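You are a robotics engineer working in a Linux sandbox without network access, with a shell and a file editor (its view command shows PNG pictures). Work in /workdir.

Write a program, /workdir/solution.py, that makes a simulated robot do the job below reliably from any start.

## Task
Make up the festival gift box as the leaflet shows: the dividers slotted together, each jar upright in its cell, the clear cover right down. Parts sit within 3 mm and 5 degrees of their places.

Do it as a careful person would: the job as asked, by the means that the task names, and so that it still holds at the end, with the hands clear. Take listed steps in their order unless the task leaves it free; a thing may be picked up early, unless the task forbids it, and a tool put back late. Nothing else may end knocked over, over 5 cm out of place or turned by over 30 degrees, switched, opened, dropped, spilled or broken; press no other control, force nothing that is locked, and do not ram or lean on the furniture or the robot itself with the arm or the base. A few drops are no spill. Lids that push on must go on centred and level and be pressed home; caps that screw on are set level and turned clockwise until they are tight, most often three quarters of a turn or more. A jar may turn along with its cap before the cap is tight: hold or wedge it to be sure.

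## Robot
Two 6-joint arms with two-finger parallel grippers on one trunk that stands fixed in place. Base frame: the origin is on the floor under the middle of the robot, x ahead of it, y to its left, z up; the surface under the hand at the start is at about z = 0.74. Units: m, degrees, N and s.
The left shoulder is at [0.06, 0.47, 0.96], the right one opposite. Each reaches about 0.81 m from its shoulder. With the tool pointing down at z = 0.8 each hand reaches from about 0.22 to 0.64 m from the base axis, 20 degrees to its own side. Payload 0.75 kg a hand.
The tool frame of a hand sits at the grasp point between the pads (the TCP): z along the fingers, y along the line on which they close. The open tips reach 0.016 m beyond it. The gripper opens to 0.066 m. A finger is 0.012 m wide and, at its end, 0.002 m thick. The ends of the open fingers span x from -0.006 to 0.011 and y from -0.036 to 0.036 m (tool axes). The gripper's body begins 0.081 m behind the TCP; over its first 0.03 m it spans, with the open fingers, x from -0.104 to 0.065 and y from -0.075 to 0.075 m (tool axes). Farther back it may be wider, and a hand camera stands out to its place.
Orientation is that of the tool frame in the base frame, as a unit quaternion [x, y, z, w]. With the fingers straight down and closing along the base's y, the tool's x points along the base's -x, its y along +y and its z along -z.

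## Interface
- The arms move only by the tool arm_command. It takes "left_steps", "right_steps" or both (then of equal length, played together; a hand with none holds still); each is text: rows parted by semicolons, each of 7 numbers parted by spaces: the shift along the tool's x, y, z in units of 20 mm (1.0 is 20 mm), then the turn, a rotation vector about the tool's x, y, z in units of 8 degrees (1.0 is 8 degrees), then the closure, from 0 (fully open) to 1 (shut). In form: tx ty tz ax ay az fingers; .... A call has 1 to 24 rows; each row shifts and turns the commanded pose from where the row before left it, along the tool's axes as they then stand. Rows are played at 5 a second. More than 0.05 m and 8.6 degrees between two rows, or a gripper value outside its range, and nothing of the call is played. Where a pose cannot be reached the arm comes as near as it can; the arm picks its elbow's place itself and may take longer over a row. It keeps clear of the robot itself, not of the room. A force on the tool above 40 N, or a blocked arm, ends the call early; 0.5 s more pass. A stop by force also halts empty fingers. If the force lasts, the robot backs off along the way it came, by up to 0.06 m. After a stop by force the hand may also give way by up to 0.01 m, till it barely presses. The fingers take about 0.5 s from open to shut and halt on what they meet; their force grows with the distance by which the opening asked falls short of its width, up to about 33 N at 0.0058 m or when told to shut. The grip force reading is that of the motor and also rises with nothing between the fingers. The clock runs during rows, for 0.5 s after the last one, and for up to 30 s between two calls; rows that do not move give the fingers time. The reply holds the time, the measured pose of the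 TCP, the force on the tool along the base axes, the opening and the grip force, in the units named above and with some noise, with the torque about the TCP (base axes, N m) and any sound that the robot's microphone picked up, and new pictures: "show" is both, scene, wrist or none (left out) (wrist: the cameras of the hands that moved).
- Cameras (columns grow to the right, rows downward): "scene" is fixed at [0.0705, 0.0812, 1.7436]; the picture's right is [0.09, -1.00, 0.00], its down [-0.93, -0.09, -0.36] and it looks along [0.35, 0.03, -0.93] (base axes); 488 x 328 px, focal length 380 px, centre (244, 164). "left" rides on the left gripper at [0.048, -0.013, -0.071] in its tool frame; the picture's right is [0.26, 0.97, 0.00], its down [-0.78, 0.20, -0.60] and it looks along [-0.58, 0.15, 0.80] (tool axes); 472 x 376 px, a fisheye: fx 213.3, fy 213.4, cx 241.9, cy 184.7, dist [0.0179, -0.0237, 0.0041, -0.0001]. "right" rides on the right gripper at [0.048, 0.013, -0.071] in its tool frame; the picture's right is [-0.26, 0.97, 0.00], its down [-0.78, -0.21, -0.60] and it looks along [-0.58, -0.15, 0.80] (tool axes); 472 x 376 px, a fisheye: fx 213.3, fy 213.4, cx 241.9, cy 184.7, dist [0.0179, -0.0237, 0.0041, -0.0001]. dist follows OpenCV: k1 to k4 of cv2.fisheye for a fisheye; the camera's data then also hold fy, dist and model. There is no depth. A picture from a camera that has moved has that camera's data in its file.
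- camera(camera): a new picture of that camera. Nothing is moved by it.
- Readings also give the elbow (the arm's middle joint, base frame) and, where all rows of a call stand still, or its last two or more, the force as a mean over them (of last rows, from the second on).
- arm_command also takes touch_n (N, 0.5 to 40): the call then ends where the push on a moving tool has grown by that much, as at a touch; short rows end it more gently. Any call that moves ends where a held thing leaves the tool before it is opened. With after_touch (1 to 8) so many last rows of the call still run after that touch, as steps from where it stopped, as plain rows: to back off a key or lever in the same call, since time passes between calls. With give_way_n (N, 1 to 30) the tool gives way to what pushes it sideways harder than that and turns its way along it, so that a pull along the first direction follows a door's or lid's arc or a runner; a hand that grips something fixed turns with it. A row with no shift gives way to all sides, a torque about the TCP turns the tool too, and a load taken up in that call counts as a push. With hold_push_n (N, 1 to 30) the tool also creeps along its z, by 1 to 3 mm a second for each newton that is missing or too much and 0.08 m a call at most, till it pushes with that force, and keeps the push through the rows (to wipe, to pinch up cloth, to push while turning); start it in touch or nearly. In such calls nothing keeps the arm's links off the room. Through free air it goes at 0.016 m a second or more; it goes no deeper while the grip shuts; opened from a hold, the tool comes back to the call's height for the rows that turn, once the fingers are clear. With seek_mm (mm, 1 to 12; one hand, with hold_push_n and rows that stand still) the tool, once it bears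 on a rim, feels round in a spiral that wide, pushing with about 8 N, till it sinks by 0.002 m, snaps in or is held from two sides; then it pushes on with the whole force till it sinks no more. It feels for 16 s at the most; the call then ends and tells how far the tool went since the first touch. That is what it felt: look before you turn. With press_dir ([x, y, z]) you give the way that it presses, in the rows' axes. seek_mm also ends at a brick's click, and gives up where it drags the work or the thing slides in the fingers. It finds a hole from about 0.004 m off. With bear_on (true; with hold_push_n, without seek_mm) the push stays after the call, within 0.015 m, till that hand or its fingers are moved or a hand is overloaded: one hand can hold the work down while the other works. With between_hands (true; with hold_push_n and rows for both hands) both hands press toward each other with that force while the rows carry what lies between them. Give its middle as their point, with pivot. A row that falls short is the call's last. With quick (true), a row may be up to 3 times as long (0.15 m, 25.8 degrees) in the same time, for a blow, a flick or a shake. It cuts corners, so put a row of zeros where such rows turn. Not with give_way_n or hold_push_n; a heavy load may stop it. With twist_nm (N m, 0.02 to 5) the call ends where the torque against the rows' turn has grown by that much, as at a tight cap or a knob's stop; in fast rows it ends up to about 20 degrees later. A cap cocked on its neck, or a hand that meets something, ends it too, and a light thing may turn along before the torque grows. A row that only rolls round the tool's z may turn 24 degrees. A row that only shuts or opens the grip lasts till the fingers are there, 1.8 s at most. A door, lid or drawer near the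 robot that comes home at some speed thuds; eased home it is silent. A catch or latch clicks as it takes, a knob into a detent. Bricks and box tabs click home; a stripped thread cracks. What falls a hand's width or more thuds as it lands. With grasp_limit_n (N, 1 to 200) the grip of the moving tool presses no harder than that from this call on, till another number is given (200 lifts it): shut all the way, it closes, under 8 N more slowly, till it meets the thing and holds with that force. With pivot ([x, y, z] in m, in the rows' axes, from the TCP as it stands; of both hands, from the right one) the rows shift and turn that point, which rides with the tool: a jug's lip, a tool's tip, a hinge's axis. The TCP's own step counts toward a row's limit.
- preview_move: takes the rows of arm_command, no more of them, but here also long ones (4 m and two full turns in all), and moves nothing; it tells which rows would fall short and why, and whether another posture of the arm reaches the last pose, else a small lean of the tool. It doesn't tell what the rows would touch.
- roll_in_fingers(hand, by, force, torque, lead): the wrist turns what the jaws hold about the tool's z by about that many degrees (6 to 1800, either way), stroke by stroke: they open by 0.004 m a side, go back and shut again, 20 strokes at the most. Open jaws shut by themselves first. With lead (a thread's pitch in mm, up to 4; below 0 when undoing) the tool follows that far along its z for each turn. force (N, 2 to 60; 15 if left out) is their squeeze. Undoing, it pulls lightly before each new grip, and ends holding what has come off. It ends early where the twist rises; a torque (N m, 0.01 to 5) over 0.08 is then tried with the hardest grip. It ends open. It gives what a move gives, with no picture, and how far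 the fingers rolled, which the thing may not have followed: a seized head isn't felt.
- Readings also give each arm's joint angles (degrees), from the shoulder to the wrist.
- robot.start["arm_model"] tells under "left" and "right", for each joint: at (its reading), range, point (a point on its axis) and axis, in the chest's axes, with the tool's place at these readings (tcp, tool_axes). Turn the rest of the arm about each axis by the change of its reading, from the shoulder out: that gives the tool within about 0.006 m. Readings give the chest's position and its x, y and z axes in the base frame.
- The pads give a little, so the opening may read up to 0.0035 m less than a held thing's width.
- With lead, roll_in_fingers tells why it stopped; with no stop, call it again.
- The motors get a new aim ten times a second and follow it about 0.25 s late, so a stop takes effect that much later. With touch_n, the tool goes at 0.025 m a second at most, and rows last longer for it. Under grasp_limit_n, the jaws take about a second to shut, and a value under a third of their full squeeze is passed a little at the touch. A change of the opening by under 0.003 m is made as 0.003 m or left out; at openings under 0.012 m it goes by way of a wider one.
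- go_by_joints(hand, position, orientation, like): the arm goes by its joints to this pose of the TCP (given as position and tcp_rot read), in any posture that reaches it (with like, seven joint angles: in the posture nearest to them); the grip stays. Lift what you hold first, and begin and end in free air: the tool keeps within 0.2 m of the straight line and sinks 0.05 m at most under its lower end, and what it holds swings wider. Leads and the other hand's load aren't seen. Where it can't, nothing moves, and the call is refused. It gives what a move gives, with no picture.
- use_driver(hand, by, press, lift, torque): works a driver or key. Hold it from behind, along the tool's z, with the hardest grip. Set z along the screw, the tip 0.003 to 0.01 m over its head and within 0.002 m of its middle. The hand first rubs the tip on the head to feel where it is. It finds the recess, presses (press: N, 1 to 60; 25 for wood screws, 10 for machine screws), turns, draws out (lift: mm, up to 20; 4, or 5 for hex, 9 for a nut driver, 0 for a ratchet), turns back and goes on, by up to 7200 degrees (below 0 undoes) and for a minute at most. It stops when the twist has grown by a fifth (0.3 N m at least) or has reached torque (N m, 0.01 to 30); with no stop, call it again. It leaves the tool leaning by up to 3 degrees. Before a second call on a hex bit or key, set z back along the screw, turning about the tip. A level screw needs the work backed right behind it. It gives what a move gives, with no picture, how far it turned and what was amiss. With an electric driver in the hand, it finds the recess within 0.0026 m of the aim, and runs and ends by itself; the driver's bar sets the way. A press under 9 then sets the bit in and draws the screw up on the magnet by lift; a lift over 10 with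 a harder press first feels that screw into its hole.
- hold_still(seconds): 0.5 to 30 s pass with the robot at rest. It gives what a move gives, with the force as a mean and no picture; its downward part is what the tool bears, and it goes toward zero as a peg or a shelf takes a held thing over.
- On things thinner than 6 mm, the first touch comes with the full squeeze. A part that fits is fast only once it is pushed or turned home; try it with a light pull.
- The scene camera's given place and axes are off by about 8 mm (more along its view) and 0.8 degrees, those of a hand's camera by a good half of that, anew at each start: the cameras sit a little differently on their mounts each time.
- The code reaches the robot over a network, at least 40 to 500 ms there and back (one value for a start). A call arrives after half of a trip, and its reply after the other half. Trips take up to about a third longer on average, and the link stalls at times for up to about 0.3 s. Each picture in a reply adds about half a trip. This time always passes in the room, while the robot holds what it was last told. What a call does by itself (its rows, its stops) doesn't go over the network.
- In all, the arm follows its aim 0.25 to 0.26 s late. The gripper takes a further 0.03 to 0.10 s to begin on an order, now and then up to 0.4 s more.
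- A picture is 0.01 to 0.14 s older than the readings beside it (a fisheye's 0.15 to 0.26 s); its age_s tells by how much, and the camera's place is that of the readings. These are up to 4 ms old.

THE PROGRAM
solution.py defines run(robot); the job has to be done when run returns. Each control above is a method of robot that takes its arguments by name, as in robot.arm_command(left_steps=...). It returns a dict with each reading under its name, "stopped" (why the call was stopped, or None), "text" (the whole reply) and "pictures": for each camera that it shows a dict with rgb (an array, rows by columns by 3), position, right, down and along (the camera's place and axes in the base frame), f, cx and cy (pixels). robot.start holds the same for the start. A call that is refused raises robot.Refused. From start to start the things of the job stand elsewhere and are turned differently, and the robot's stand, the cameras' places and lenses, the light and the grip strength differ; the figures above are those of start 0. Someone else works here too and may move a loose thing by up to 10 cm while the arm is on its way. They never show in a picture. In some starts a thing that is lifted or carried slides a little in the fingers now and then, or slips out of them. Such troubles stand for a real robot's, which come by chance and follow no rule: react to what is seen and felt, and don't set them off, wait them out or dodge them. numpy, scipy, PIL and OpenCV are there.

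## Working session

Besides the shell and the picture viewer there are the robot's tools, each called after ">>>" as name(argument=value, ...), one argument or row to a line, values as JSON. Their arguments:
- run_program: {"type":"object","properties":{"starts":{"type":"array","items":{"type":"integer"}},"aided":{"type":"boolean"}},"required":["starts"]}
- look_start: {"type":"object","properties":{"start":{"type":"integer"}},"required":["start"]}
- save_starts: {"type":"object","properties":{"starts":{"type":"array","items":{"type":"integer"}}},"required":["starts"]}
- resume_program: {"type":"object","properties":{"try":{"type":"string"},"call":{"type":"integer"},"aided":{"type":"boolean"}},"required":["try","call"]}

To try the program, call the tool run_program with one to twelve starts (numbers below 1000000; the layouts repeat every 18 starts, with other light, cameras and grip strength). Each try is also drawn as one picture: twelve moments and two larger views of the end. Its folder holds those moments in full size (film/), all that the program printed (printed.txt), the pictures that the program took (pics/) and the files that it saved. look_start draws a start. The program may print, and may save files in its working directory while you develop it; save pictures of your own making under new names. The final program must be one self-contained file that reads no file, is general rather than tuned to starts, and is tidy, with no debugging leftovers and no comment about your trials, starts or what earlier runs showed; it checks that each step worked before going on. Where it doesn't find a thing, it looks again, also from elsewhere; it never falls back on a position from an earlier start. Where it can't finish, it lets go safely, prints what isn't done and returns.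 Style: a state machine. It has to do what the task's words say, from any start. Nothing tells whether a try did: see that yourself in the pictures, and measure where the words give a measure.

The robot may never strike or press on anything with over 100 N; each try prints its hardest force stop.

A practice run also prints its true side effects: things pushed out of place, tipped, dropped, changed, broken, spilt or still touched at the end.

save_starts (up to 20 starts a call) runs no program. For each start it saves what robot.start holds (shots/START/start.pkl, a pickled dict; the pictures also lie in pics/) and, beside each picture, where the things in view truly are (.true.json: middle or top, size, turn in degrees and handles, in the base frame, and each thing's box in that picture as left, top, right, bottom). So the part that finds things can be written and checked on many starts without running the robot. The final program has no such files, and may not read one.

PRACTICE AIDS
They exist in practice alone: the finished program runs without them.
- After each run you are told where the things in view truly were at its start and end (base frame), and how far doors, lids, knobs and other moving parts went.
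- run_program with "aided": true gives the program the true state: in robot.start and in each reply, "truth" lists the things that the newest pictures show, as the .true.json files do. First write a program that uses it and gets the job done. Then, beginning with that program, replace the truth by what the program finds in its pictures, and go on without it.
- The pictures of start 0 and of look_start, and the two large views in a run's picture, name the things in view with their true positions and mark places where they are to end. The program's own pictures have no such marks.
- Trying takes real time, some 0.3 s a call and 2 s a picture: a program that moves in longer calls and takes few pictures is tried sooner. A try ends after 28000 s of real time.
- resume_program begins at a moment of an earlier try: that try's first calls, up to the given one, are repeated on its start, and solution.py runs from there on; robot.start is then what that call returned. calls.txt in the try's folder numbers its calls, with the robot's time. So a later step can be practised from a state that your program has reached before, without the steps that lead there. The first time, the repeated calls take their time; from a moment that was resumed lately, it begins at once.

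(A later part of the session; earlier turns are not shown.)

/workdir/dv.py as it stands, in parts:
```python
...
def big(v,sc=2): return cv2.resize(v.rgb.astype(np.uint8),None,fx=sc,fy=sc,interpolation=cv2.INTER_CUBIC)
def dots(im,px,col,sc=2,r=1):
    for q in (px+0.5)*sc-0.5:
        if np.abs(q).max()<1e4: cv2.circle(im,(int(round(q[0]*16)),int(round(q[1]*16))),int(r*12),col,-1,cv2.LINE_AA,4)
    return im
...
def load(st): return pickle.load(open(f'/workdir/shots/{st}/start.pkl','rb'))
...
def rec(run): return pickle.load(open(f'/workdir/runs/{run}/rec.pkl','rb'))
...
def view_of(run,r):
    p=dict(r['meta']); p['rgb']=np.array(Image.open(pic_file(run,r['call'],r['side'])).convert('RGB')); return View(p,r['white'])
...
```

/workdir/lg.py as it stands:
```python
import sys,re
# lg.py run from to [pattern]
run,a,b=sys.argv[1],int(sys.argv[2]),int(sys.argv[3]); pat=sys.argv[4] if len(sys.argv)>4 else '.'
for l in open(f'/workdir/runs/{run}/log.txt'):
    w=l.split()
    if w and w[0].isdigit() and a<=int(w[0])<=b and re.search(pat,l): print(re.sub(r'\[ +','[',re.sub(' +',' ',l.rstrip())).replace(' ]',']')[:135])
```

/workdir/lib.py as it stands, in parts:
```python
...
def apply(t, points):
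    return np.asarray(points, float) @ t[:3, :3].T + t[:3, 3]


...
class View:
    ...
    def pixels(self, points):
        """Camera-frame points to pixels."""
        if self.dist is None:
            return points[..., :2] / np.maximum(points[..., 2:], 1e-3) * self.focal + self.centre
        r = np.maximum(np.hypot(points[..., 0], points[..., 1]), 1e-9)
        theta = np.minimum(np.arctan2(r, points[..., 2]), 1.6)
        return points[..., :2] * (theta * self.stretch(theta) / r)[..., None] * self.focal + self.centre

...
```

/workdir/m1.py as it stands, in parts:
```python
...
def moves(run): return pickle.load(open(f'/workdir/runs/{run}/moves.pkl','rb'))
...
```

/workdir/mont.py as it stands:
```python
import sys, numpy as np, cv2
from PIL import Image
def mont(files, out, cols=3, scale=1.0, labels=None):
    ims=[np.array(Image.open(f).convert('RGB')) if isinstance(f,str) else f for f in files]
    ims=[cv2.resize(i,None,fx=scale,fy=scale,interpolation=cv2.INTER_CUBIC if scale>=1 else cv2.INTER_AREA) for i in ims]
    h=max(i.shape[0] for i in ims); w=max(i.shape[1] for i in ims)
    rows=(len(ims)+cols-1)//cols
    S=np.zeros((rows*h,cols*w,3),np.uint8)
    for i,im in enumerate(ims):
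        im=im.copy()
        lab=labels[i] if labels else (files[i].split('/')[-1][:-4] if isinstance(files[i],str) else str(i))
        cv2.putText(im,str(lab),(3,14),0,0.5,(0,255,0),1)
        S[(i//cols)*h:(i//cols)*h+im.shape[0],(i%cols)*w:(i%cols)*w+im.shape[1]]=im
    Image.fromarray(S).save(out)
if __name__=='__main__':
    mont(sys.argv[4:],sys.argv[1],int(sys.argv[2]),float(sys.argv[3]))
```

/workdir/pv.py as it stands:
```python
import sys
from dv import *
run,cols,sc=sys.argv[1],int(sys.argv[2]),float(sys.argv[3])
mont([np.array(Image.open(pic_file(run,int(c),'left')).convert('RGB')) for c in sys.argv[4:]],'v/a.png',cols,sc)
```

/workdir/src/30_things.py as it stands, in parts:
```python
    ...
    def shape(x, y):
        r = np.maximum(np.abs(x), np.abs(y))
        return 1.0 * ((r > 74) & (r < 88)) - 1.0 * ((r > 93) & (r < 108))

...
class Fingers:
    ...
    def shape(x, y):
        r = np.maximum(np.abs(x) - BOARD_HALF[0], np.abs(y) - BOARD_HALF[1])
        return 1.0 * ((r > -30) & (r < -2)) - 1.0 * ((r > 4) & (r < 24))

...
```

```bash
cd /workdir && python3 pv.py 028_start14 3 1 84 91 93 95 104 108 && cp v/a.png v/b.png; python3 lg.py 028_start10 86 116 'offset|dip|move|see|measure' | head -70 | cut -c1-125
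```

```text
87 172 measure l Packed: sh 0.55 sup 435 sur 0.8 [0.02 -0.46 0.16 -0.27 -0.18 -0.08] [333.5 36.2 740.2 1.4]
87 172 measure l Packed: sh 0.55 sup 435 sur 1.0 [3.37 -4.04 0.09 -0.29 -0.19 -1.59] [333.6 36.1 740.1 1.4]
87 172 measure r Packed: sh 0.84 sup 405 sur 0.0 [-0.11 -0.02 0.03 -0.03 0.03 -0.07] [333.4 36.6 740. 1.4]
87 172 see l Solid:card sh 0.71 sup 110 sur 0.3 [-0.58 0.12 -0.66 0.04 0.2 0.09] [334.6 9.9 784.5 1.3]
87 172 see r Solid:card sh 0.45 sup 16 sur 0.4 [0.22 -0.11 -0.05 -0.13 0.04 -0.04] [334.8 10. 784.4 1.3]
87 172 offset [0.79 -0.09 39.13 -0.21 -1.93 -0.24] [-43.02 -0.78 38.49]
88 175 move r 3 [284.3 8.9 811.1] err [-0.1 0.02 -0.29] [0.14 0.14 0.02] F [0.7, 1.6, -1.3]
89 177 move r C 8 [284.9 9.9 804.7] err [0.54 1.03 1.75] [0.04 -0.11 0.01] F [0.2, 2.2, -0.4]
91 177 measure l Packed: sh 0.54 sup 427 sur 0.4 [-0.05 -0.6 0.01 -0.19 -0.12 -0.] [333.4 36.1 740. 1.5]
91 177 measure l Packed: sh 0.54 sup 428 sur 0.6 [3.27 -4.21 -0.07 -0.21 -0.13 -1.5] [333.5 36. 739.9 1.5]
91 177 measure r Packed: sh 0.82 sup 384 sur 0.2 [-0.17 0.16 -0.01 -0.08 0.05 -0.17] [333.2 36.6 740. 1.3]
91 177 see l Solid:card sh 0.61 sup 103 sur 0.6 [-0.5 -0.12 1.21 0.05 -0.38 -0.1] [334.6 10.5 777.5 1.6]
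91 177 see r Solid:card sh 0.42 sup 14 sur 0.5 [0.15 0.02 0. -0.06 0.03 -0.07] [334.5 10.9 777.6 1.4]
91 177 offset [1.01 1. 32.55 0.08 -4. -0.05] [-42.86 -0.87 37.23]
91 177 dip 0 1.21 1.07 26.86
92 181 move r C 5 [283.6 8.5 800.8] err [0.93 -0.35 0.2] [-0.27 -0.39 0.16] F [-1.4, -5.1, -1.8]
93 182 move r C 1 [282.8 9.3 801.] err [0.1 0.45 0.44] [-0.05 -0.13 0.07] F [-0.8, -0.4, -0.7]
94 188 move r C 3 [285.2 9.8 801.2] err [0.6 0.9 2.65] [0.03 -0.13 -0.21] F [-1.2, -2.9, 0.2]
96 188 measure l Packed: sh 0.59 sup 463 sur 0.6 [0.14 0.2 0.13 -0.24 -0.17 -0.05] [333.4 36.7 740.1 1.4]
96 188 measure r Packed: sh 0.81 sup 400 sur 0.1 [0.4 0.23 0.02 0.03 -0.01 0.03] [333.7 37.1 740. 1.4]
96 188 see l Solid:card sh 0.54 sup 88 sur 0.5 [0.83 0.15 0.62 0.19 -0.67 0.02] [333.9 10.7 771.7 1.2]
96 188 see r Solid:card sh 0.59 sup 19 sur 0.3 [0.17 -0.08 -0.06 -0.13 -0. -0.06] [334.4 10.8 771.5 1.2]
96 188 offset [-0.08 0.37 26.37 -0.03 -0.76 -0.33] [-43.94 -0.82 36.81]
96 188 dip 1 -0.08 -0.09 27.45
98 195 move r C 3 [285.7 10.2 800.8] err [1.24 1.07 2.31] [-0.03 -0.39 -0.21] F [1.4, 2.3, -0.1]
100 195 measure l Packed: sh 0.60 sup 467 sur 0.4 [0.26 0.26 -0.03 -0.2 -0.16 -0.04] [333.7 37.2 740. 1.4]
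100 195 measure r Packed: sh 0.77 sup 399 sur 0.2 [0.29 0.32 0.19 0.08 0.02 -0.] [333.8 37.6 740.2 1.4]
100 195 see l Solid:card sh 0.57 sup 92 sur 0.3 [0.26 0.08 0.67 0.15 -0.61 -0.01] [334.5 11.2 771.3 1.2]
100 195 see r Solid:card sh 0.59 sup 19 sur 0.3 [0.12 -0.04 -0.06 -0.11 -0.07 -0.05] [334.8 11.3 771.3 1.1]
100 195 offset [0.37 0.37 26.1 -0.05 -1.1 -0.23] [-44.4 -0.78 36.25]
100 195 dip 1 0.35 0.05 27.66
101 198 move r C 3 [283.4 9.6 800.] err [0.76 0.13 -0.5] [-0.03 0. 0.09] F [2.2, 3.3, -0.5]
102 203 move r C 2 [285.7 11.5 800.6] err [1.14 2. 2.01] [0.02 -0.23 0.25] F [-1.8, -4.1, -0.3]
104 203 measure l Packed: sh 0.59 sup 463 sur 0.9 [0.7 0.5 -0.2 -0.2 -0.15 -0.23] [334.3 37.9 739.8 1.1]
104 203 measure r Packed: sh 0.78 sup 405 sur 0.1 [0.15 0.17 0.01 0.07 0.03 -0.04] [334.2 38. 740. 1.2]
104 203 see l Solid:card sh 0.58 sup 92 sur 1.0 [0.16 0.19 1.36 0.19 -1.24 0.08] [334.5 13.1 771.7 1.7]
104 203 see r Solid:card sh 0.63 sup 20 sur 0.5 [0.28 -0.08 -0.05 -0.06 0.03 -0.07] [334.7 13. 771.8 1.6]
104 203 offset [0.12 1.76 26.62 0.15 -1.45 0.44] [-45. -0.67 35.01]
104 203 dip 1 0.09 2.38 28.69
105 209 move r C 3 [286.1 11.8 800.8] err [0.98 1.69 2.59] [0.03 -0.38 0.32] F [-1.1, -2.9, 1.3]
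107 209 measure l Packed: sh 0.59 sup 459 sur 0.5 [0.53 0.16 -0.12 -0.18 -0.14 -0.15] [334.6 38.1 739.9 1.1]
107 209 measure r Packed: sh 0.76 sup 407 sur 0.2 [0.3 -0.13 0.13 0.11 0.05 -0.01] [334.7 38.1 740.1 1.1]
107 209 see l Solid:card sh 0.57 sup 91 sur 0.6 [0.01 0.19 1.01 0.19 -0.82 0.08] [334.6 13.5 772.1 1.5]
107 209 see r Solid:card sh 0.44 sup 21 sur 0.3 [0.2 -0.05 -0.04 -0.04 -0.01 -0.05] [335. 13.3 772.2 1.5]
107 209 offset [-0.33 2.07 26.78 0.12 -1.23 0.44] [-45.31 -0.53 34.07]
107 209 dip 1 -0.35 2.69 28.52
108 212 move r C 3 [284.7 11.2 799.4] err [0.8 1.13 -0.56] [0.06 0.1 0.07] F [1.2, 5.6, -0.2]
109 214 move r C 1 [284.8 11. 799.7] err [0.89 0.93 -0.26] [0.07 0.09 -0.04] F [-0.4, -0.8, -1.9]
110 216 move r C 1 [285.1 10.8 799.8] err [1.21 0.73 -0.16] [0.08 -0.02 -0.04] F [0.1, -1.4, -1.2]
111 221 move r C 2 [287.1 12.5 800.4] err [1.33 2.32 2.42] [0.11 -0.15 0.21] F [-0.3, -0.3, 2.0]
113 221 measure l Packed: sh 0.58 sup 455 sur 0.6 [0.54 0.58 -0.09 -0.15 -0.16 -0.11] [335.1 38.7 739.9 1.]
113 221 measure r Packed: sh 0.74 sup 397 sur 0.1 [0.31 0.1 -0.21 0.06 0.04 -0.07] [335.1 38.7 739.8 1.]
113 221 see l Solid:card sh 0.60 sup 95 sur 1.3 [0.14 0.14 1.16 0.18 -1.52 0.03] [335.4 14. 771.9 1.4]
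113 221 see r Solid:card sh 0.43 sup 19 sur 0.7 [0.36 -0.13 -0.08 -0.04 0.05 -0.06] [335.9 13.8 771.7 1.3]
113 221 offset [0.27 1.86 26.91 0.29 -1.61 0.32] [-45.9 -0.53 33.03]
113 221 dip 1 0.24 2.31 29.2
114 227 move r C 3 [288. 13.5 800.6] err [1.66 2.51 2.69] [0.05 -0.31 0.2] F [-0.6, -0.7, 0.9]
116 227 measure l Packed: sh 0.60 sup 467 sur 1.1 [0.79 0.64 -0.26 -0.18 -0.13 -0.29] [335.7 39.3 739.7 0.7]
116 227 measure r Packed: sh 0.75 sup 396 sur 0.1 [0.11 0.23 0.09 0.07 0.03 -0.1] [335.5 39.5 740.1 0.7]
116 227 see l Solid:card sh 0.62 sup 99 sur 0.9 [-0.1 0.12 1.13 0.12 -1.18 0.05] [336.2 14.8 771.7 1.3]
116 227 see r Solid:card sh 0.35 sup 18 sur 0.8 [0.38 -0.11 -0.08 -0.04 0.04 -0.06] [336.4 14.7 771.9 1.2]
116 227 offset [0.16 2.04 26.82 0.16 -1.48 0.5] [-45.88 -0.42 31.9]
116 227 dip 1 0.13 2.75 28.93
```

View /workdir/v/b.png

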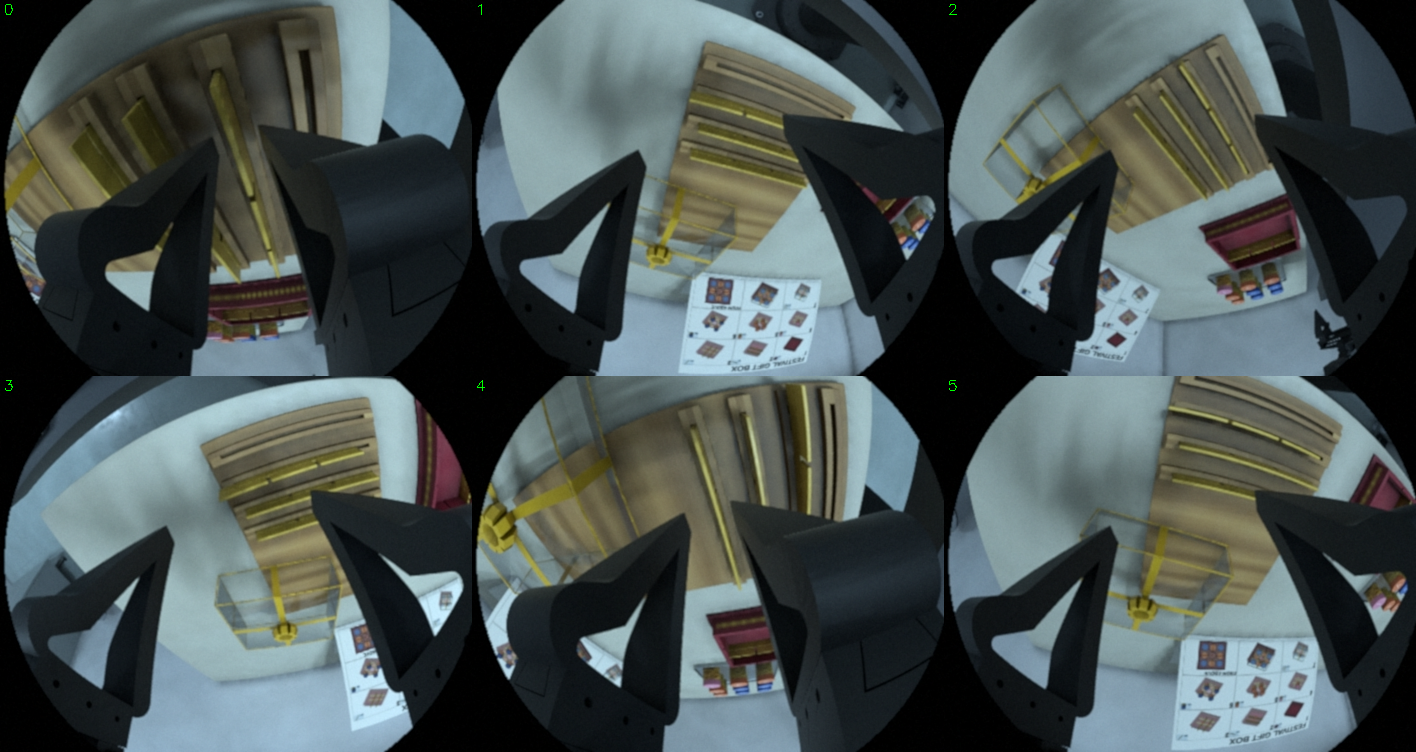

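```bash
cd /workdir && python3 - <<'EOF'
from dv import *
run='028_start10'; R=rec(run); ims=[]
for c in (95,96,103,104,218,219,237,238):
    rs=[r for r in R if r['call']==c+ (0 if True else 0)]
    if not rs: print('none',c); continue
    d=[r for r in rs if 'card' in r['model']]
    v=view_of(run,rs[0]); sc=6
    p=v.pixels(apply(d[-1]['pose'],np.array([[0.0815,0,0.01]])))[0]
    im=big(v,sc)
    for r in (d[-1],[r for r in rs if 'Packed' in r['model']][-1]):
        dots(im,v.pixels(apply(r['pose'],r['points'])),(0,255,0) if 'card' in r['model'] else (0,255,255),sc,1.2)
    x,y=int(np.clip(p[0]*sc-170,0,im.shape[1]-340)),int(np.clip(p[1]*sc-170,0,im.shape[0]-340))
    ims.append(im[y:y+340,x:x+340])
    T=rs[0]['truth']; print(c,rs[0]['side'],[(t['name'][:4],t['centre'],t['yaw'],t['tilt']) for t in T if 'gift' in t['name'] or ('divider' in t['name'] and t['centre'][2]>0.775)])
mont(ims,'v/a.png',4,1)
EOF
grep -h -B3 "held thing left" runs/0{16,19,22,23,27,28}_*/log.txt | grep -v TROUBLE | grep -E "STOP|state|move" | cut -c1-70 | tail -60
```

```text
95 left [('gift', [0.339, 0.04, 0.757], -88.0, 0), ('card', [0.341, 0.014, 0.785], -178.0, 2)]
96 right [('gift', [0.339, 0.04, 0.757], -88.0, 0), ('card', [0.341, 0.014, 0.785], -178.0, 2)]
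103 left [('gift', [0.34, 0.041, 0.757], -88.0, 0), ('card', [0.341, 0.016, 0.785], -177.0, 3)]
104 right [('gift', [0.34, 0.041, 0.757], -88.0, 0), ('card', [0.341, 0.016, 0.785], -177.0, 3)]
218 left [('gift', [0.343, 0.05, 0.757], -91.0, 0), ('card', [0.343, 0.024, 0.784], 179.0, 2)]
219 right [('gift', [0.343, 0.05, 0.757], -91.0, 0), ('card', [0.343, 0.024, 0.784], 179.0, 2)]
237 left [('gift', [0.345, 0.049, 0.757], -90.0, 0), ('card', [0.345, 0.023, 0.784], 180.0, 3)]
238 right [('gift', [0.345, 0.049, 0.757], -90.0, 0), ('card', [0.345, 0.023, 0.784], 180.0, 3)]
491 850 move r C 40 [ 509.7 -234.4  864.1] err [-1.35 -0.15 -2.75] [0.
491 850 state seat_cover
492 852 STOP stopped in row 6 (right hand): the held thing left the to
299 496 move l C 15 [447.8 223.1 805.7] err [-1.25  0.51 -2.81] [0.36 
299 496 state seat_jar
300 499 STOP stopped in row 6 (left hand): the held thing left the too
378 633 move l C 15 [520.4 288.3 807.2] err [-1.79  0.21 -3.42] [ 0.03
378 633 state seat_jar
379 635 STOP stopped in row 6 (left hand): the held thing left the too
557 1014 move r C 40 [ 509.  -242.6  863.3] err [-0.94 -0.04 -3.31] [-
557 1014 state seat_cover
558 1018 STOP stopped in row 13 (right hand): the held thing left the 
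388 608 move l C 15 [362.1 294.6 804. ] err [-2.01  0.53 -5.81] [ 0.52
388 608 state seat_jar
389 614 STOP stopped in row 20 (left hand): the held thing left the to
226 404 move l C 15 [345.5 253.9 807.1] err [ 0.81 -0.14 -2.71] [0.13 
226 404 state seat_jar
227 407 STOP stopped in row 6 (left hand): the held thing left the too
377 683 move l C 15 [340.6 322.3 805.6] err [-0.65  0.66 -3.71] [0.24 
377 683 state seat_jar
378 686 STOP stopped in row 8 (left hand): the held thing left the too
608 1170 move l C 40 [418.5 287.8 810.7] err [ 0.14 -0.48  0.82] [-0.1
608 1170 state stand_jar
609 1174 STOP stopped in row 8 (left hand): the held thing left the to
298 558 move l C 40 [363.9 195.8 812.6] err [ 0.3  -0.24  0.02] [-0.24
298 558 state stand_jar
300 562 STOP stopped in row 7 (left hand): the held thing left the too
196 327 move l C 15 [479.8 259.1 811.4] err [ 0.84 -0.26  1.8 ] [-0.1 
196 327 state seat_jar
197 330 STOP stopped in row 8 (left hand): the held thing left the too
274 544 STOP stopped in row 7 (right hand): the held thing left the to
86 165 move r C 22 [ 305.8 -287.6  801.2] err [-0.3  -0.78 -2.54] [-0.
86 165 state seat_divider
87 167 STOP stopped in row 6 (right hand): the held thing left the too
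```

View /workdir/v/a.png

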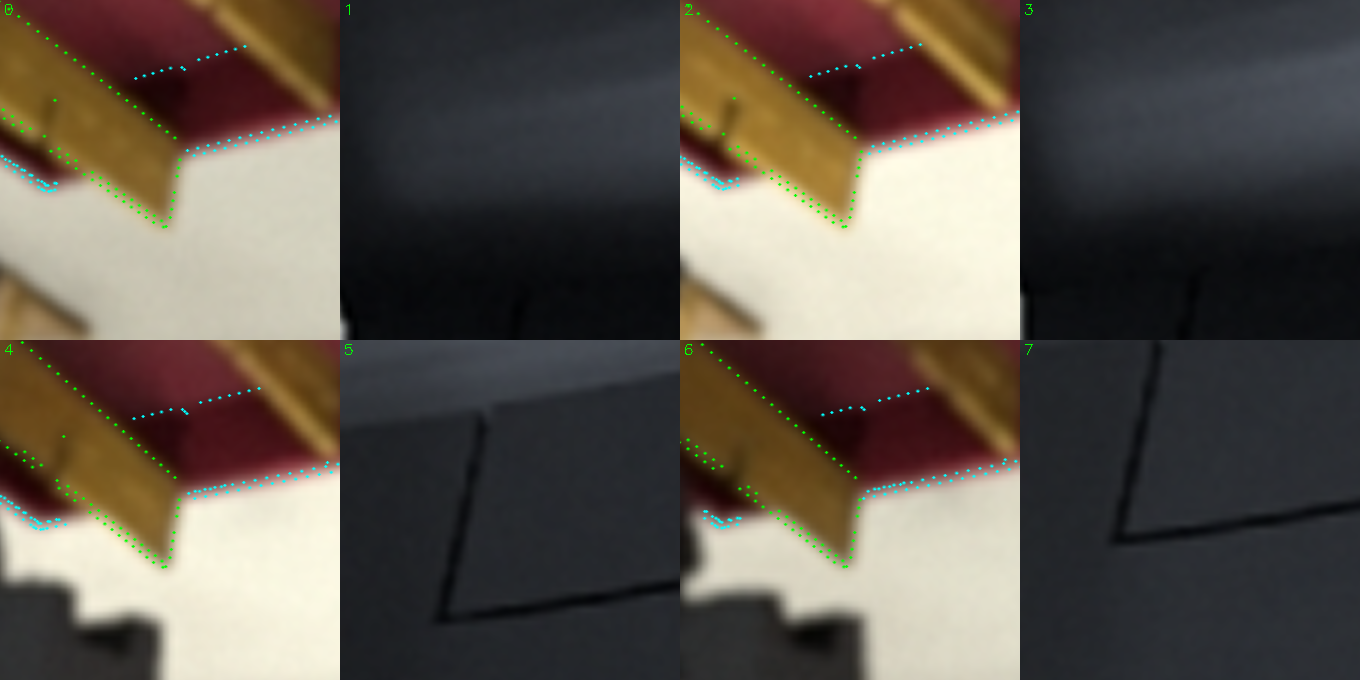

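```bash
cd /workdir && python3 - <<'EOF'
import glob,re,numpy as np
np.set_printoptions(suppress=True,precision=2,linewidth=170)
rows=[];per=[]
for f in sorted(glob.glob('runs/0[12]*_*/log.txt')):
    n=int(f.split('/')[1][:3])
    if n not in (16,19,22,23,27,28): continue
    k=-1;att=0;cnt=None
    for l in open(f):
        w=l.split()
        if len(w)<3: continue
        if w[2]=='divider':
            if cnt is not None: per.append(cnt)
            k+=1; cnt=[n,min(k,3),0,0,0]
        if w[2]=='dip':
            far=int(w[3]); a,s,h=map(float,w[4:7]); rows.append((n,min(k,3),far,a,s,h,cnt[2+far])); cnt[2+far]+=1
        if w[2]=='TROUBLE' and 'divider' in l and cnt: cnt[4]+=1
    if cnt: per.append(cnt)
R=np.array(rows);P=np.array(per)
print('dividers',len(P))
for k in range(4):
    p=P[P[:,1]==k]; print(k,'near tries',np.bincount(p[:,2])[:8],'far',np.bincount(np.minimum(p[:,3],9)),'troubles',np.bincount(p[:,4]))
for k in range(4):
  for far in (0,1):
    r=R[(R[:,1]==k)&(R[:,2]==far)&(R[:,6]<6)]; ok=r[:,5]<27
    print(k,far,'ok',ok.sum(),r[ok][:,3:6].mean(0),r[ok][:,3:6].std(0),'fail',(~ok).sum(),r[~ok][:,3:6].mean(0),r[~ok][:,3:6].std(0))
r=R[(R[:,2]==1)&(R[:,6]<6)]; ok=r[:,5]<27
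for name,col,bins in (('along',3,[-9,-1.5,-1,-.5,0,.5,1,1.5,2,9]),('aside',4,[-9,-2,-1.5,-1,-.5,0,.5,1,1.5,2,9])):
    print(name,bins); print(' ok  ',np.histogram(r[ok,col],bins)[0]); print(' fail',np.histogram(r[~ok,col],bins)[0])
r=R[(R[:,2]==0)&(R[:,6]<6)]; ok=r[:,5]<27
for name,col,bins in (('near along',3,[-9,-1.5,-1,-.5,0,.5,1,1.5,2,2.3,9]),('aside',4,[-9,-2,-1.5,-1,-.5,0,.5,1,1.5,2,9])):
    print(name,bins); print(' ok  ',np.histogram(r[ok,col],bins)[0]); print(' fail',np.histogram(r[~ok,col],bins)[0])
EOF
```

```text
dividers 260
0 near tries [22 29  6  3  1  0  1] far [22 36  2  1  0  1] troubles [53  7  2]
1 near tries [23 30  7  1  0  1] far [23 32  4  1  0  0  0  0  0  2] troubles [55  3  2  0  2]
2 near tries [24 32  5  1] far [24 33  4  1] troubles [57  5]
3 near tries [35 29  7  0  2  1] far [35 33  5  0  0  0  0  0  0  1] troubles [66  7  0  0  1]
0 0 ok 42 [ 0.64 -0.38 23.89] [0.88 0.48 1.1 ] fail 18 [ 1.55  0.83 28.77] [0.66 0.93 0.87]
0 1 ok 40 [-0.54 -0.49 22.79] [0.56 0.55 1.59] fail 8 [ 0.04 -1.67 28.95] [0.93 1.07 0.88]
1 0 ok 46 [ 0.81  0.19 24.62] [0.95 0.45 1.15] fail 6 [ 0.23  0.8  28.6 ] [2.42 0.38 0.87]
1 1 ok 37 [-0.65 -0.05 23.12] [0.53 0.54 1.07] fail 18 [-0.17  1.09 28.49] [0.46 1.35 0.73]
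2 0 ok 39 [ 0.64 -0.08 24.24] [0.72 0.47 1.59] fail 6 [ 1.05 -0.21 28.13] [0.89 0.81 0.52]
2 1 ok 38 [-0.21 -0.04 22.56] [0.86 0.6  1.4 ] fail 6 [ 1.56 -1.73 30.57] [0.53 0.76 0.67]
3 0 ok 42 [ 0.91  0.16 24.21] [0.87 0.49 1.26] fail 14 [ 1.75 -0.39 28.2 ] [1.01 0.69 0.94]
3 1 ok 38 [-0.12  0.52 22.57] [0.78 0.73 1.98] fail 11 [ 0.42  0.76 29.47] [0.6  1.36 1.5 ]
along [-9, -1.5, -1, -0.5, 0, 0.5, 1, 1.5, 2, 9]
 ok   [ 8 22 33 46 28 11  2  3  0]
 fail [ 0  3  4 11 10  6  5  3  1]
aside [-9, -2, -1.5, -1, -0.5, 0, 0.5, 1, 1.5, 2, 9]
 ok   [ 0  0  9 30 43 34 23 11  3  0]
 fail [8 2 4 2 4 5 1 4 4 9]
near along [-9, -1.5, -1, -0.5, 0, 0.5, 1, 1.5, 2, 2.3, 9]
 ok   [ 1  3  7 18 36 40 30 21  7  6]
 fail [ 1  0  1  0  2  6 13 11  3  7]
aside [-9, -2, -1.5, -1, -0.5, 0, 0.5, 1, 1.5, 2, 9]
 ok   [ 0  2  3 22 64 53 19  4  2  0]
 fail [ 1  1  1  6 10  4 11  6  2  2]
```

```bash
cd /workdir && n=$(grep TESTDROP runs/028_start13/log.txt | tail -1 | cut -d' ' -f1); python3 lg.py 028_start13 $n 9999 'state (fetch_f|stand)|TROUBLE|grip|fallen at|refined| stand |move' | awk '/fetch_fallen/{f=1} f' | grep -v "move r" | cut -c1-118 | awk '/move/{k++; last=$0; next} {if(last)print "   ..",k,last; last=""; k=0; print}' | head -60
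```

```text
(no output)
```

View /workdir/runs/028_start13/film.png

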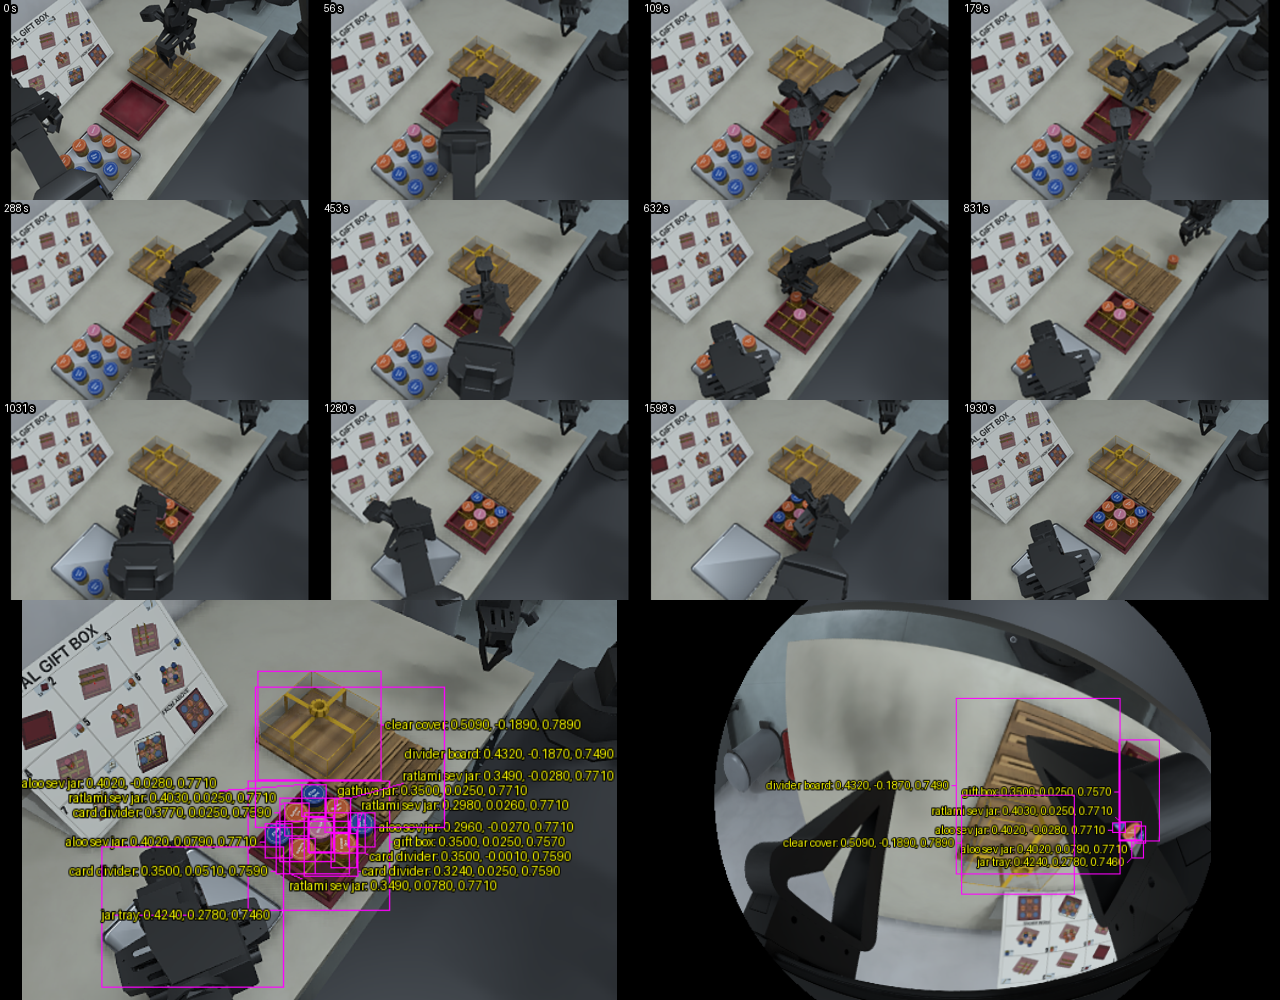

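```bash
cd /workdir && grep -n "passed its limit" runs/028_start13/log.txt | grep STOP | cut -c1-30; n=$(grep "passed its limit" runs/028_start13/log.txt | head -1 | cut -d' ' -f1); python3 lg.py 028_start13 $((n-12)) 9999 'state|STOP|SHORT|grip|fallen|refined| stand |move' | cut -c1-112 | head -75
```

```text
1031:588 1261 STOP stopped in 
1058:599 1293 STOP stopped in 
1085:610 1326 STOP stopped in 
1363:741 1741 STOP stopped in 
1391:752 1773 STOP stopped in 
1419:763 1806 STOP stopped in 
1447:774 1841 STOP stopped in 
576 1223 move l 29 [382.4 285. 937.6] err [0.26 0.84 -0.74] [0.16 -0.01 0.17] F [1.5, -0.4, 0.4]
578 1227 move l 105 [303.4 337. 888.9] err [0.19 1.99 -2.06] [0.18 0.33 -0.11] F [1.6, 0.0, -1.6]
581 1236 move l 118 [357.2 439.1 894.3] err [0.46 -3.48 3.25] [-0.19 -0.19 -0.17] F [-2.1, -0.5, -0.1]
583 1242 move l 58 [358.8 383. 909.7] err [0.08 0.08 -0.46] [-0.14 0.34 0.02] F [-3.1, 0.6, -0.6]
584 1242 fallen blue 0.4 0.53 [443.11 687.36 786.36] [0.1 -0.99 -0.11]
586 1255 move l 233 [410.5 607. 890.4] err [1.19 -2.46 -0.61] [-0.46 -0.04 0.12] F [-1.5, -0.1, -2.1]
588 1261 STOP stopped in row 18 (left hand): the force on the tool passed its limit at 40 N (the readings are fr
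588 1261 state recover
590 1265 move l C 5 [370.8 678.9 891.2] err [-3.43 1.05 -1.52] [0.57 0.15 0.59] F [3.7, -0.5, 0.0]
591 1268 move l 41 [337.3 671.7 919.1] err [-5.32 3.43 -0.47] [0.85 0.08 0.78] F [0.6, 0.1, -1.2]
592 1268 state pull_box
592 1268 state next_part
592 1268 state find_jar
593 1275 move l 366 [392.4 311.6 933.5] err [-1.23 0.91 -4.87] [0.98 0.4 -0.25] F [-1.2, -1.7, 0.1]
595 1280 move l 30 [383.7 285.2 937.2] err [1.6 0.96 -1.17] [0.13 0.04 -0.12] F [0.0, -0.4, 0.1]
597 1287 move l 317 [349.3 596.4 895.8] err [0.83 -0.56 4.78] [0.12 -1.21 0.64] F [-1.5, 0.4, -0.7]
599 1293 STOP stopped in row 19 (left hand): the force on the tool passed its limit at 60 N (the readings are fr
599 1293 state recover
601 1297 move l C 5 [309.6 673.8 898.9] err [0.61 -1.21 -0.28] [0.25 -0.25 -0.07] F [-0.7, 1.8, -2.4]
602 1301 move l 42 [274.1 660.8 919.8] err [-0.13 -1.77 0.22] [-0.17 -0.24 -0.29] F [-0.7, 1.1, 0.6]
603 1301 state pull_box
603 1301 state next_part
603 1301 state find_jar
604 1308 move l 370 [395. 309.9 931.4] err [1.35 -0.8 -6.91] [1. 0.89 -0.28] F [-2.4, 1.2, -1.0]
606 1313 move l 30 [382. 283.6 936.5] err [-0.08 -0.64 -1.85] [0.13 0.16 -0.02] F [1.6, -0.4, -0.2]
608 1320 move l 326 [285.8 591.5 893.3] err [-2.35 -0.97 2.31] [-0.1 -0.35 0.56] F [-1.4, 0.0, -0.9]
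610 1326 STOP stopped in row 20 (left hand): the force on the tool passed its limit at 48 N (the readings are fr
610 1326 state recover
612 1330 move l C 5 [231.7 678.1 899.6] err [0.91 0.22 -1.06] [-0.23 -0.49 0.52] F [1.5, -2.4, -4.3]
613 1334 move l 42 [201.2 660.8 920.6] err [1.91 1.48 1.02] [0.13 -0.85 0.37] F [-0.5, 0.1, -1.0]
614 1334 state pull_box
614 1334 state next_part
614 1334 state find_jar
615 1342 move l 400 [398.6 316.5 936.6] err [4.9 5.77 -1.71] [0.88 -0.02 0.17] F [-3.0, 2.3, -1.4]
617 1347 move l 36 [384.3 283. 938.] err [2.18 -1.19 -0.33] [0.05 0.03 -0.25] F [1.2, -1.2, 0.4]
619 1354 move l 351 [224.1 588.4 889.6] err [-2.41 -4.75 -1.45] [-0.55 -0.28 0.18] F [-0.9, 0.4, -1.1]
622 1362 move l 122 [144.7 679.6 893.4] err [-0.26 -1.69 2.39] [1.3 -0.36 0.17] F [-0.9, -4.8, -0.6]
624 1368 move l 62 [202.3 662.9 911.5] err [0.85 0.9 1.37] [0.14 0.33 -0.23] F [-3.2, -8.5, 1.7]
625 1368 fallen blue 0.0 0.0 [170.92 -547.89 781.28] [0.81 0.02 -0.58]
627 1384 move l 612 [282.5 60.2 875.1] err [9.58 4.8 -15.91] [2.21 0.14 0.11] F [-1.2, 4.5, -1.2]
630 1392 move l 111 [383.1 106.1 891.2] err [1.76 -1.02 0.19] [0.41 -0.44 0.32] F [-1.2, 0.8, -1.4]
632 1398 move l 63 [345.7 59.3 910.1] err [-0.37 0.4 -0.08] [0. 0.66 -0.31] F [-0.4, 2.9, -0.9]
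633 1398 fallen blue -0.22 -0.15 [817.69 88.49 767.97] [0.97 0.04 -0.24]
634 1410 move l 209 [340. 268.8 890.2] err [-0.59 1.41 -0.84] [0.08 -0.01 0.39] F [2.0, -0.5, 0.4]
637 1418 move l 119 [413. 363.6 895.3] err [2.89 -1.71 4.25] [0.4 -1. 0.37] F [1.1, 1.5, 0.2]
639 1423 move l 60 [399.8 307.4 907.6] err [-3.01 1.36 -2.56] [0.13 1.04 -0.48] F [0.1, 0.3, -0.3]
640 1423 fallen blue -0.36 -0.36 [782.43 38.65 766.6] [0.74 -0.59 -0.31]
641 1435 move l 44 [358.7 307.1 889.9] err [0.03 1.6 -1.1] [0.22 0.32 0.25] F [-0.7, 1.2, -0.7]
644 1443 move l 119 [418. 411.3 895.9] err [2.48 -0.03 4.88] [0.61 -1.29 0.07] F [-0.4, 0.0, -0.2]
646 1449 move l 61 [414.1 351.8 906.9] err [-1.55 0.2 -3.25] [0.08 0.88 -0.07] F [-2.9, 0.6, -2.1]
647 1449 fallen blue -0.61 -1.0 [797.06 -22.96 840.28] [-0.65 0.74 0.17]
648 1460 move l 266 [358.1 97.3 884.9] err [2.03 4.39 -6.14] [0.79 0.77 0.02] F [2.4, -4.3, 0.6]
651 1468 move l 116 [452.9 162.3 894.3] err [0. -1.6 3.26] [0.3 -0.42 0.22] F [-1.5, 1.0, -1.2]
653 1473 move l 60 [425.5 109.7 906.7] err [-1.79 -0.25 -3.42] [0.1 0.78 -0.46] F [-4.1, 3.3, -2.5]
654 1473 fallen blue -0.33 -0.33 [767.12 71.04 769.94] [0.87 -0.23 -0.43]
655 1484 move l 298 [269.5 349.4 977.8] err [-0.45 -3.18 -2.21] [0.01 -0.33 -0.07] F [2.9, -0.7, -1.2]
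656 1489 move r 262 [447.5 -181.1 892.4] err [-4.36 2.76 1.97] [0.11 0.67 0.5] F [-3.0, -2.0, -2.4]
657 1489 state next_part
657 1489 state fetch_jar
658 1495 move r 262 [272.7 -353.6 979.7] err [2.73 -1.21 -0.34] [0. -0.33 -0.47] F [0.7, 0.1, -0.8]
659 1498 move l 141 [354.5 325.4 871.4] err [1.74 3.62 4.33] [0.08 -0.46 0.75] F [-3.1, 1.8, -1.1]
661 1501 move l 51 [353.5 336.6 822.5] err [1.67 0.95 1.04] [0.1 -0.34 0.07] F [1.1, -0.1, -0.4]
663 1504 move l 28 [352.7 335.9 795.] err [0.91 0.33 0.97] [0.1 -0.2 -0.25] F [1.0, -0.6, 0.9]
665 1507 grip 43.7
666 1509 move l C 15 [350.5 337. 809.6] err [-1.08 0.45 -0.72] [-0.2 0.2 -0.03] F [1.1, -1.0, 0.0]
666 1509 state seat_jar
667 1514 move l 270 [407.9 80.5 856.8] err [0.74 2.17 -5.6] [0.24 1.01 -0.49] F [1.6, -1.3, -1.7]
669 1517 move l 24 [407.4 77.5 831.9] err [1.55 0.63 -0.77] [-0.37 0.38 -0.66] F [0.1, 0.0, -2.4]
670 1519 move l 2 [405.5 75.8 835.9] err [-0.35 -1.08 3.22] [-0.25 0.1 0.] F [-2.2, 3.4, -2.5]
671 1521 move l 3 [404.9 77.8 829.4] err [-0.86 0.93 -3.2] [0.11 0.06 0.02] F [-2.8, 3.8, -2.4]
672 1523 move l 3 [406.9 75.2 834.6] err [1.06 -1.66 1.91] [-0.19 -0.05 0.11] F [3.9, -4.4, -0.5]
673 1525 move l 3 [406.5 76. 833.4] err [0.65 -0.85 0.8] [0.02 -0.14 0.12] F [-0.4, 1.2, -1.8]
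675 1529 move l C 19 [406.5 77.4 812.7] err [0.37 0.17 -1.78] [0.16 -0.02 0.01] F [5.8, -5.9, -1.1]
676 1529 state set_jar_down
677 1532 move l 13 [406.1 77.1 799.1] err [-0.05 -0.14 -0.54] [-0.1 -0.01 0.06] F [0.8, -1.2, -0.7]
```

```bash
cd /workdir && for s in 3 11; do echo == $s; n=$(grep "SHORT\|STOP" runs/028_start$s/log.txt | head -1 | cut -d' ' -f1); python3 lg.py 028_start$s $((n-7)) $((n+12)) 'state|STOP|SHORT|fallen|move' | cut -c1-135 | head -24; done; python3 - <<'EOF'
import pickle,numpy as np
np.set_printoptions(suppress=True,precision=0,linewidth=170)
for s in (3,11):
    M=pickle.load(open(f'/workdir/runs/028_start{s}/moves.pkl','rb'))
    k=[i for i,m in enumerate(M) if m['stopped']][0]
    for m in M[k-2:k+5]: print(s,m['call'],m['side'],np.degrees(m['q0']),np.degrees(m['commands'][-1]),np.degrees(m['q1']),bool(m['stopped']))
EOF
```

```text
== 3
493 998 move l C 5 [251.8 378.3 914.8] err [-0.81 0.09 -2.15] [0.41 0.37 0.01] F [3.9, -0.7, -1.2]
494 1000 move l 36 [225.7 403.7 916.9] err [-2.5 -0.68 -2.63] [0.13 0.59 -0.08] F [1.0, -0.5, -0.2]
495 1000 state pull_box
495 1000 state next_part
495 1000 state find_jar
496 1005 move l 150 [369.9 366.8 938.4] err [0.46 1.31 0.14] [0.23 -0. 0.04] F [-0.9, 1.0, -1.1]
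498 1010 move l 30 [361. 338.3 938.7] err [0.64 0.12 0.42] [0.03 -0.02 0.04] F [-1.6, 0.5, -1.3]
500 1014 SHORT ["left hand out of reach, approached as far as the arm can: row 10 (row 10: the arm would meet the robot's body; short b
500 1014 state recover
502 1017 move l C 5 [184.2 363.7 897.8] err [0.59 2.28 -1.02] [0.04 -0.52 -0.25] F [-0.1, -0.4, 0.1]
503 1023 move l 0 [184.5 365.1 896.7] err [0.41 1.38 -1.02] [-0.12 -0.3 -0.13] F [0.1, -1.6, -2.1]
504 1026 move l 39 [166.8 393.9 916.6] err [0.04 2.38 -2.89] [0.1 -0.15 -0.35] F [1.7, -1.5, -1.8]
505 1026 state pull_box
505 1026 state next_part
505 1026 state find_jar
506 1032 move l 205 [368.4 363.8 939.7] err [-1.03 -1.74 1.46] [-0.28 0.21 0.16] F [4.2, -0.1, -0.2]
508 1037 move l 27 [360.9 337.1 938.5] err [0.59 -1.09 0.24] [-0.02 -0.19 -0.11] F [0.0, 0.3, -1.3]
510 1041 SHORT ["left hand out of reach, approached as far as the arm can: row 11 (row 11: the arm would meet the robot's body; short b
510 1041 state recover
512 1044 move l C 5 [172.2 360.2 909.3] err [-1.39 1.27 -1.01] [0.7 -0.67 -0.47] F [2.4, -3.7, -0.4]
== 11
555 1274 state pull_box
555 1274 state next_part
555 1274 state find_jar
556 1280 move l 172 [410.4 327.9 943.8] err [-0.7 -1.42 4.66] [-0.16 -0.44 0.18] F [-1.3, -0.3, -0.9]
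558 1285 move l 29 [400.3 301.6 939.6] err [-0.06 0.13 0.51] [0.23 -0.13 -0.03] F [-0.8, 0.0, -2.0]
560 1291 move l 223 [187.8 339.5 890.1] err [1.18 -1.29 -1.35] [0.38 -0.8 0.23] F [1.6, -1.6, -1.5]
562 1297 STOP stopped in row 11 (left hand): the arm was blocked; the commanded pose is now the measured one t: 1297.1 | left_position:
562 1297 state recover
564 1301 move l C 5 [208.7 370.4 896.1] err [-0.19 -0.96 0.42] [0.86 0.96 -0.31] F [7.5, -6.0, -5.5]
565 1304 move l 44 [189.9 398. 926.3] err [1.27 -2.97 5.93] [-1.48 -0.41 -0.67] F [-0.9, 0.7, -0.9]
566 1304 state pull_box
566 1304 state next_part
566 1304 state find_jar
567 1310 move l 232 [409.6 329.7 936.3] err [-1.57 0.45 -2.82] [0.33 0.5 -0.46] F [-4.8, 1.2, -2.5]
569 1316 move l 30 [401.9 299.7 938.3] err [1.59 -1.74 -0.82] [-0. 0.26 -0.09] F [-0.1, 0.2, -1.3]
571 1321 SHORT ["left hand out of reach, approached as far as the arm can: row 13 (row 13: the arm would meet the robot's body; short b
571 1321 state recover
573 1325 move l C 5 [161.2 361.4 900.] err [-0.12 1.29 -1.31] [0.11 -0.34 0.24] F [-0.1, -4.2, -1.8]
574 1330 move l 0 [160.9 360.6 900.4] err [-0.26 -0.62 0.53] [-0.28 -0.49 0.16] F [0.2, -5.2, -0.8]
3 496 left [ 19. -33. 148.   2.  65.  -2.] [ 16.  -6. 120.   1.  65.  -0.] [ 16.  -5. 120.   1.  65.  -0.] False
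3 498 left [ 16.  -5. 120.   1.  65.  -0.] [ 24.  -5. 119.  -4.  67.  50.] [ 24.  -4. 119.  -4.  67.  50.] False
3 500 left [ 24.  -4. 119.  -4.  67.  50.] [ 75. -32. 158. -28.  66. 115.] [ 69. -31. 156. -27.  65. 108.] True
3 501 left [ 69. -31. 156. -27.  65. 108.] [ 69. -31. 156. -27.  64. 108.] [ 69. -31. 156. -27.  64. 108.] False
3 502 left [ 69. -31. 156. -27.  64. 108.] [ 69. -32. 156. -27.  66. 107.] [ 69. -32. 156. -28.  66. 108.] False
3 503 left [ 69. -32. 156. -28.  66. 108.] [ 69. -32. 156. -28.  65.  21.] [ 69. -33. 157. -28.  65.  22.] False
3 504 left [ 69. -33. 157. -28.  65.  22.] [ 33. -46. 155.   2.  71.  -5.] [ 33. -46. 155.   2.  71.  -6.] False
11 558 left [ 22.   4. 109.  -0.  62.  -1.] [ 29.   5. 106.  -5.  64.  48.] [ 29.   5. 107.  -6.  64.  48.] False
11 560 left [ 29.   5. 107.  -6.  64.  48.] [ 73. -26. 153. -31.  57. 108.] [ 74. -25. 154. -32.  57. 110.] False
11 562 left [ 74. -25. 154. -32.  57. 110.] [ -16.  -21.  148.   32.   56. -110.] [ 51. -41. 162. -25.  42.  55.] True
11 563 left [ 51. -41. 162. -25.  42.  55.] [ 50. -41. 161. -24.  42.  53.] [ 51. -41. 162. -24.  43.  54.] False
11 564 left [ 51. -41. 162. -24.  43.  54.] [ 50. -42. 160. -22.  45.  51.] [ 51. -41. 160. -23.  45.  52.] False
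11 565 left [ 51. -41. 160. -23.  45.  52.] [ 27. -42. 151.   1.  65.  -7.] [ 27. -43. 152.   2.  65.  -7.] False
11 567 left [ 27. -43. 152.   2.  65.  -7.] [ 22.   4. 109.  -0.  62.  -1.] [ 22.   4. 109.  -0.  62.  -2.] False
```

```bash
cd /workdir && n=$(grep "box is not where" runs/028_start12/log.txt | head -1 | cut -d' ' -f1); python3 lg.py 028_start12 $((n-12)) $((n+8)) 'state|STOP|SHORT|TROUBLE|grip|fallen|move|Packed' | cut -c1-125 | head -44; n=$(grep "falls short" runs/028_start8/log.txt | head -1 | cut -d' ' -f1); python3 lg.py 028_start8 $((n-2)) $((n+45)) 'TROUBLE|grip|fallen at| stand |move' | cut -c1-125 | grep -A2 -B1 "TROUBLE" | head -30
```

```text
545 1184 move l 28 [367. 343.8 793.3] err [0.69 -0.68 -0.36] [0.12 0.18 -0.05] F [-0.4, -0.4, -0.6]
547 1187 grip 43.4
548 1189 move l C 15 [366.4 344.9 807.3] err [-0.54 0.54 -1.02] [0.16 0.51 0.06] F [-0.1, -0.2, -2.2]
548 1189 state seat_jar
550 1196 move l 366 [448.7 -3.8 854.] err [-2.93 3.38 -6.9] [0.93 0.44 -0.44] F [2.3, -2.7, -1.7]
551 1198 move l 8 [451.4 -6.2 855.4] err [-0.26 0.99 -5.45] [0.53 -0.11 -0.16] F [9.4, -10.8, -0.5]
552 1198 measure l Packed: sh 0.29 sup 114 sur 1.2 [-1.05 1.06 0.06 -0.15 -0. 0.17] [399.1 54.4 740.1 -4.3]
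553 1201 move l 25 [451.2 -6.5 831.2] err [-0.84 -1.23 0.22] [-0.33 0.09 -0.07] F [6.5, -9.7, -0.4]
554 1203 move l 2 [452.7 -5.9 832.3] err [0.65 -0.64 1.31] [-0.07 -0.13 0.11] F [4.4, -4.8, -1.1]
555 1205 move l 2 [452.9 -6.8 837.] err [0.86 -1.54 6.06] [-0.34 -0.29 -0.3] F [-6.2, 6.8, -2.4]
556 1207 move l 6 [452.2 -5.9 831.] err [0.15 -0.64 0.] [-0.03 -0.02 0.21] F [-4.0, 5.3, -2.0]
557 1207 measure l Packed: sh 0.23 sup 82 sur 0.5 [-0.31 0.27 0.56 -0.15 0.01 0.15] [399.4 54.4 740.6 -4.3]
557 1207 measure l Packed: sh 0.34 sup 117 sur 0.5 [-0.01 3.42 0.07 0.05 0.02 0.3] [399.9 57.5 740.1 -4.1]
557 1207 TROUBLE the box is not where it was
557 1207 state recover
558 1211 move l C 44 [453.1 -7.7 878.] err [0.87 -1.8 3.02] [-0.39 -0.35 -0.15] F [7.0, -7.6, 1.5]
558 1211 state seat_jar
559 1213 move l 17 [450.7 -5.6 861.4] err [-1.37 -0.4 0.37] [0.08 -0.09 -0.03] F [-3.6, 5.9, -2.3]
560 1213 measure l Packed: sh 0.30 sup 120 sur 0.4 [-0.11 0.18 0.52 -0.16 -0.03 0.13] [399.6 54.3 740.5 -4.3]
561 1216 move l 30 [454.1 -4.7 831.2] err [1.72 0.74 0.07] [-0.02 -0.12 -0.08] F [-2.7, 4.2, -1.7]
562 1218 move l 2 [453.8 -6.8 835.] err [1.41 -1.36 3.8] [-0.39 -0.08 -0.] F [-5.1, 5.0, -1.2]
563 1219 move l 4 [453.6 -6.8 834.] err [1.2 -1.36 2.8] [-0.33 -0.23 0.01] F [6.4, -7.6, 0.1]
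564 1221 move l 3 [452.2 -5.2 833.] err [-0.18 0.23 1.84] [0.1 0.21 0.05] F [0.0, 0.2, -1.5]
565 1221 measure l Packed: sh 0.26 sup 92 sur 0.3 [-0.33 0.2 0.31 -0.12 -0.01 0.09] [399.3 54.4 740.3 -4.3]
441 1007 move l 42 [388.3 266.3 811.9] err [4.28 -0.71 12.32] [-0.54 -0.63 0.93] F [-4.9, 3.6, 10.6]
443 1010 TROUBLE the left arm falls short
445 1016 move l C 62 [386.7 261.5 870.] err [-1.76 1.32 -5.04] [0.54 0.28 -0.39] F [-2.1, 1.9, -0.5]
446 1021 move l 61 [367. 289.9 915.3] err [-0.22 -0.23 -4.56] [0.43 0. -0.54] F [0.7, -1.4, 0.4]
--
460 1065 move l 74 [383.7 265.8 842.] err [-1. -0.41 0.17] [-0.36 0.14 -0.46] F [-4.8, 1.2, -1.1]
463 1070 TROUBLE the left arm falls short
465 1075 move l C 64 [392.9 258.8 876.4] err [1.76 -0.64 1.35] [-0.12 -0.54 0.43] F [2.2, -0.6, -0.7]
466 1080 move l 58 [371.3 288.9 920.6] err [1.97 -0.21 0.71] [-0.34 -0.5 0.32] F [1.5, -1.0, 0.1]
--
480 1124 move l 73 [386.7 262.9 842.7] err [0.86 -2.32 0.46] [-0.09 -0.23 0.07] F [1.0, 0.2, -0.9]
483 1129 TROUBLE the left arm falls short
485 1134 move l C 65 [385.2 260.9 876.7] err [-0.77 0.02 1.68] [0.08 -0.17 -0.19] F [3.1, -0.7, 0.1]
486 1139 move l 56 [364.2 290.1 919.9] err [-0.55 -0.44 0.09] [0.17 0.05 -0.26] F [2.2, -1.2, 0.4]
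```

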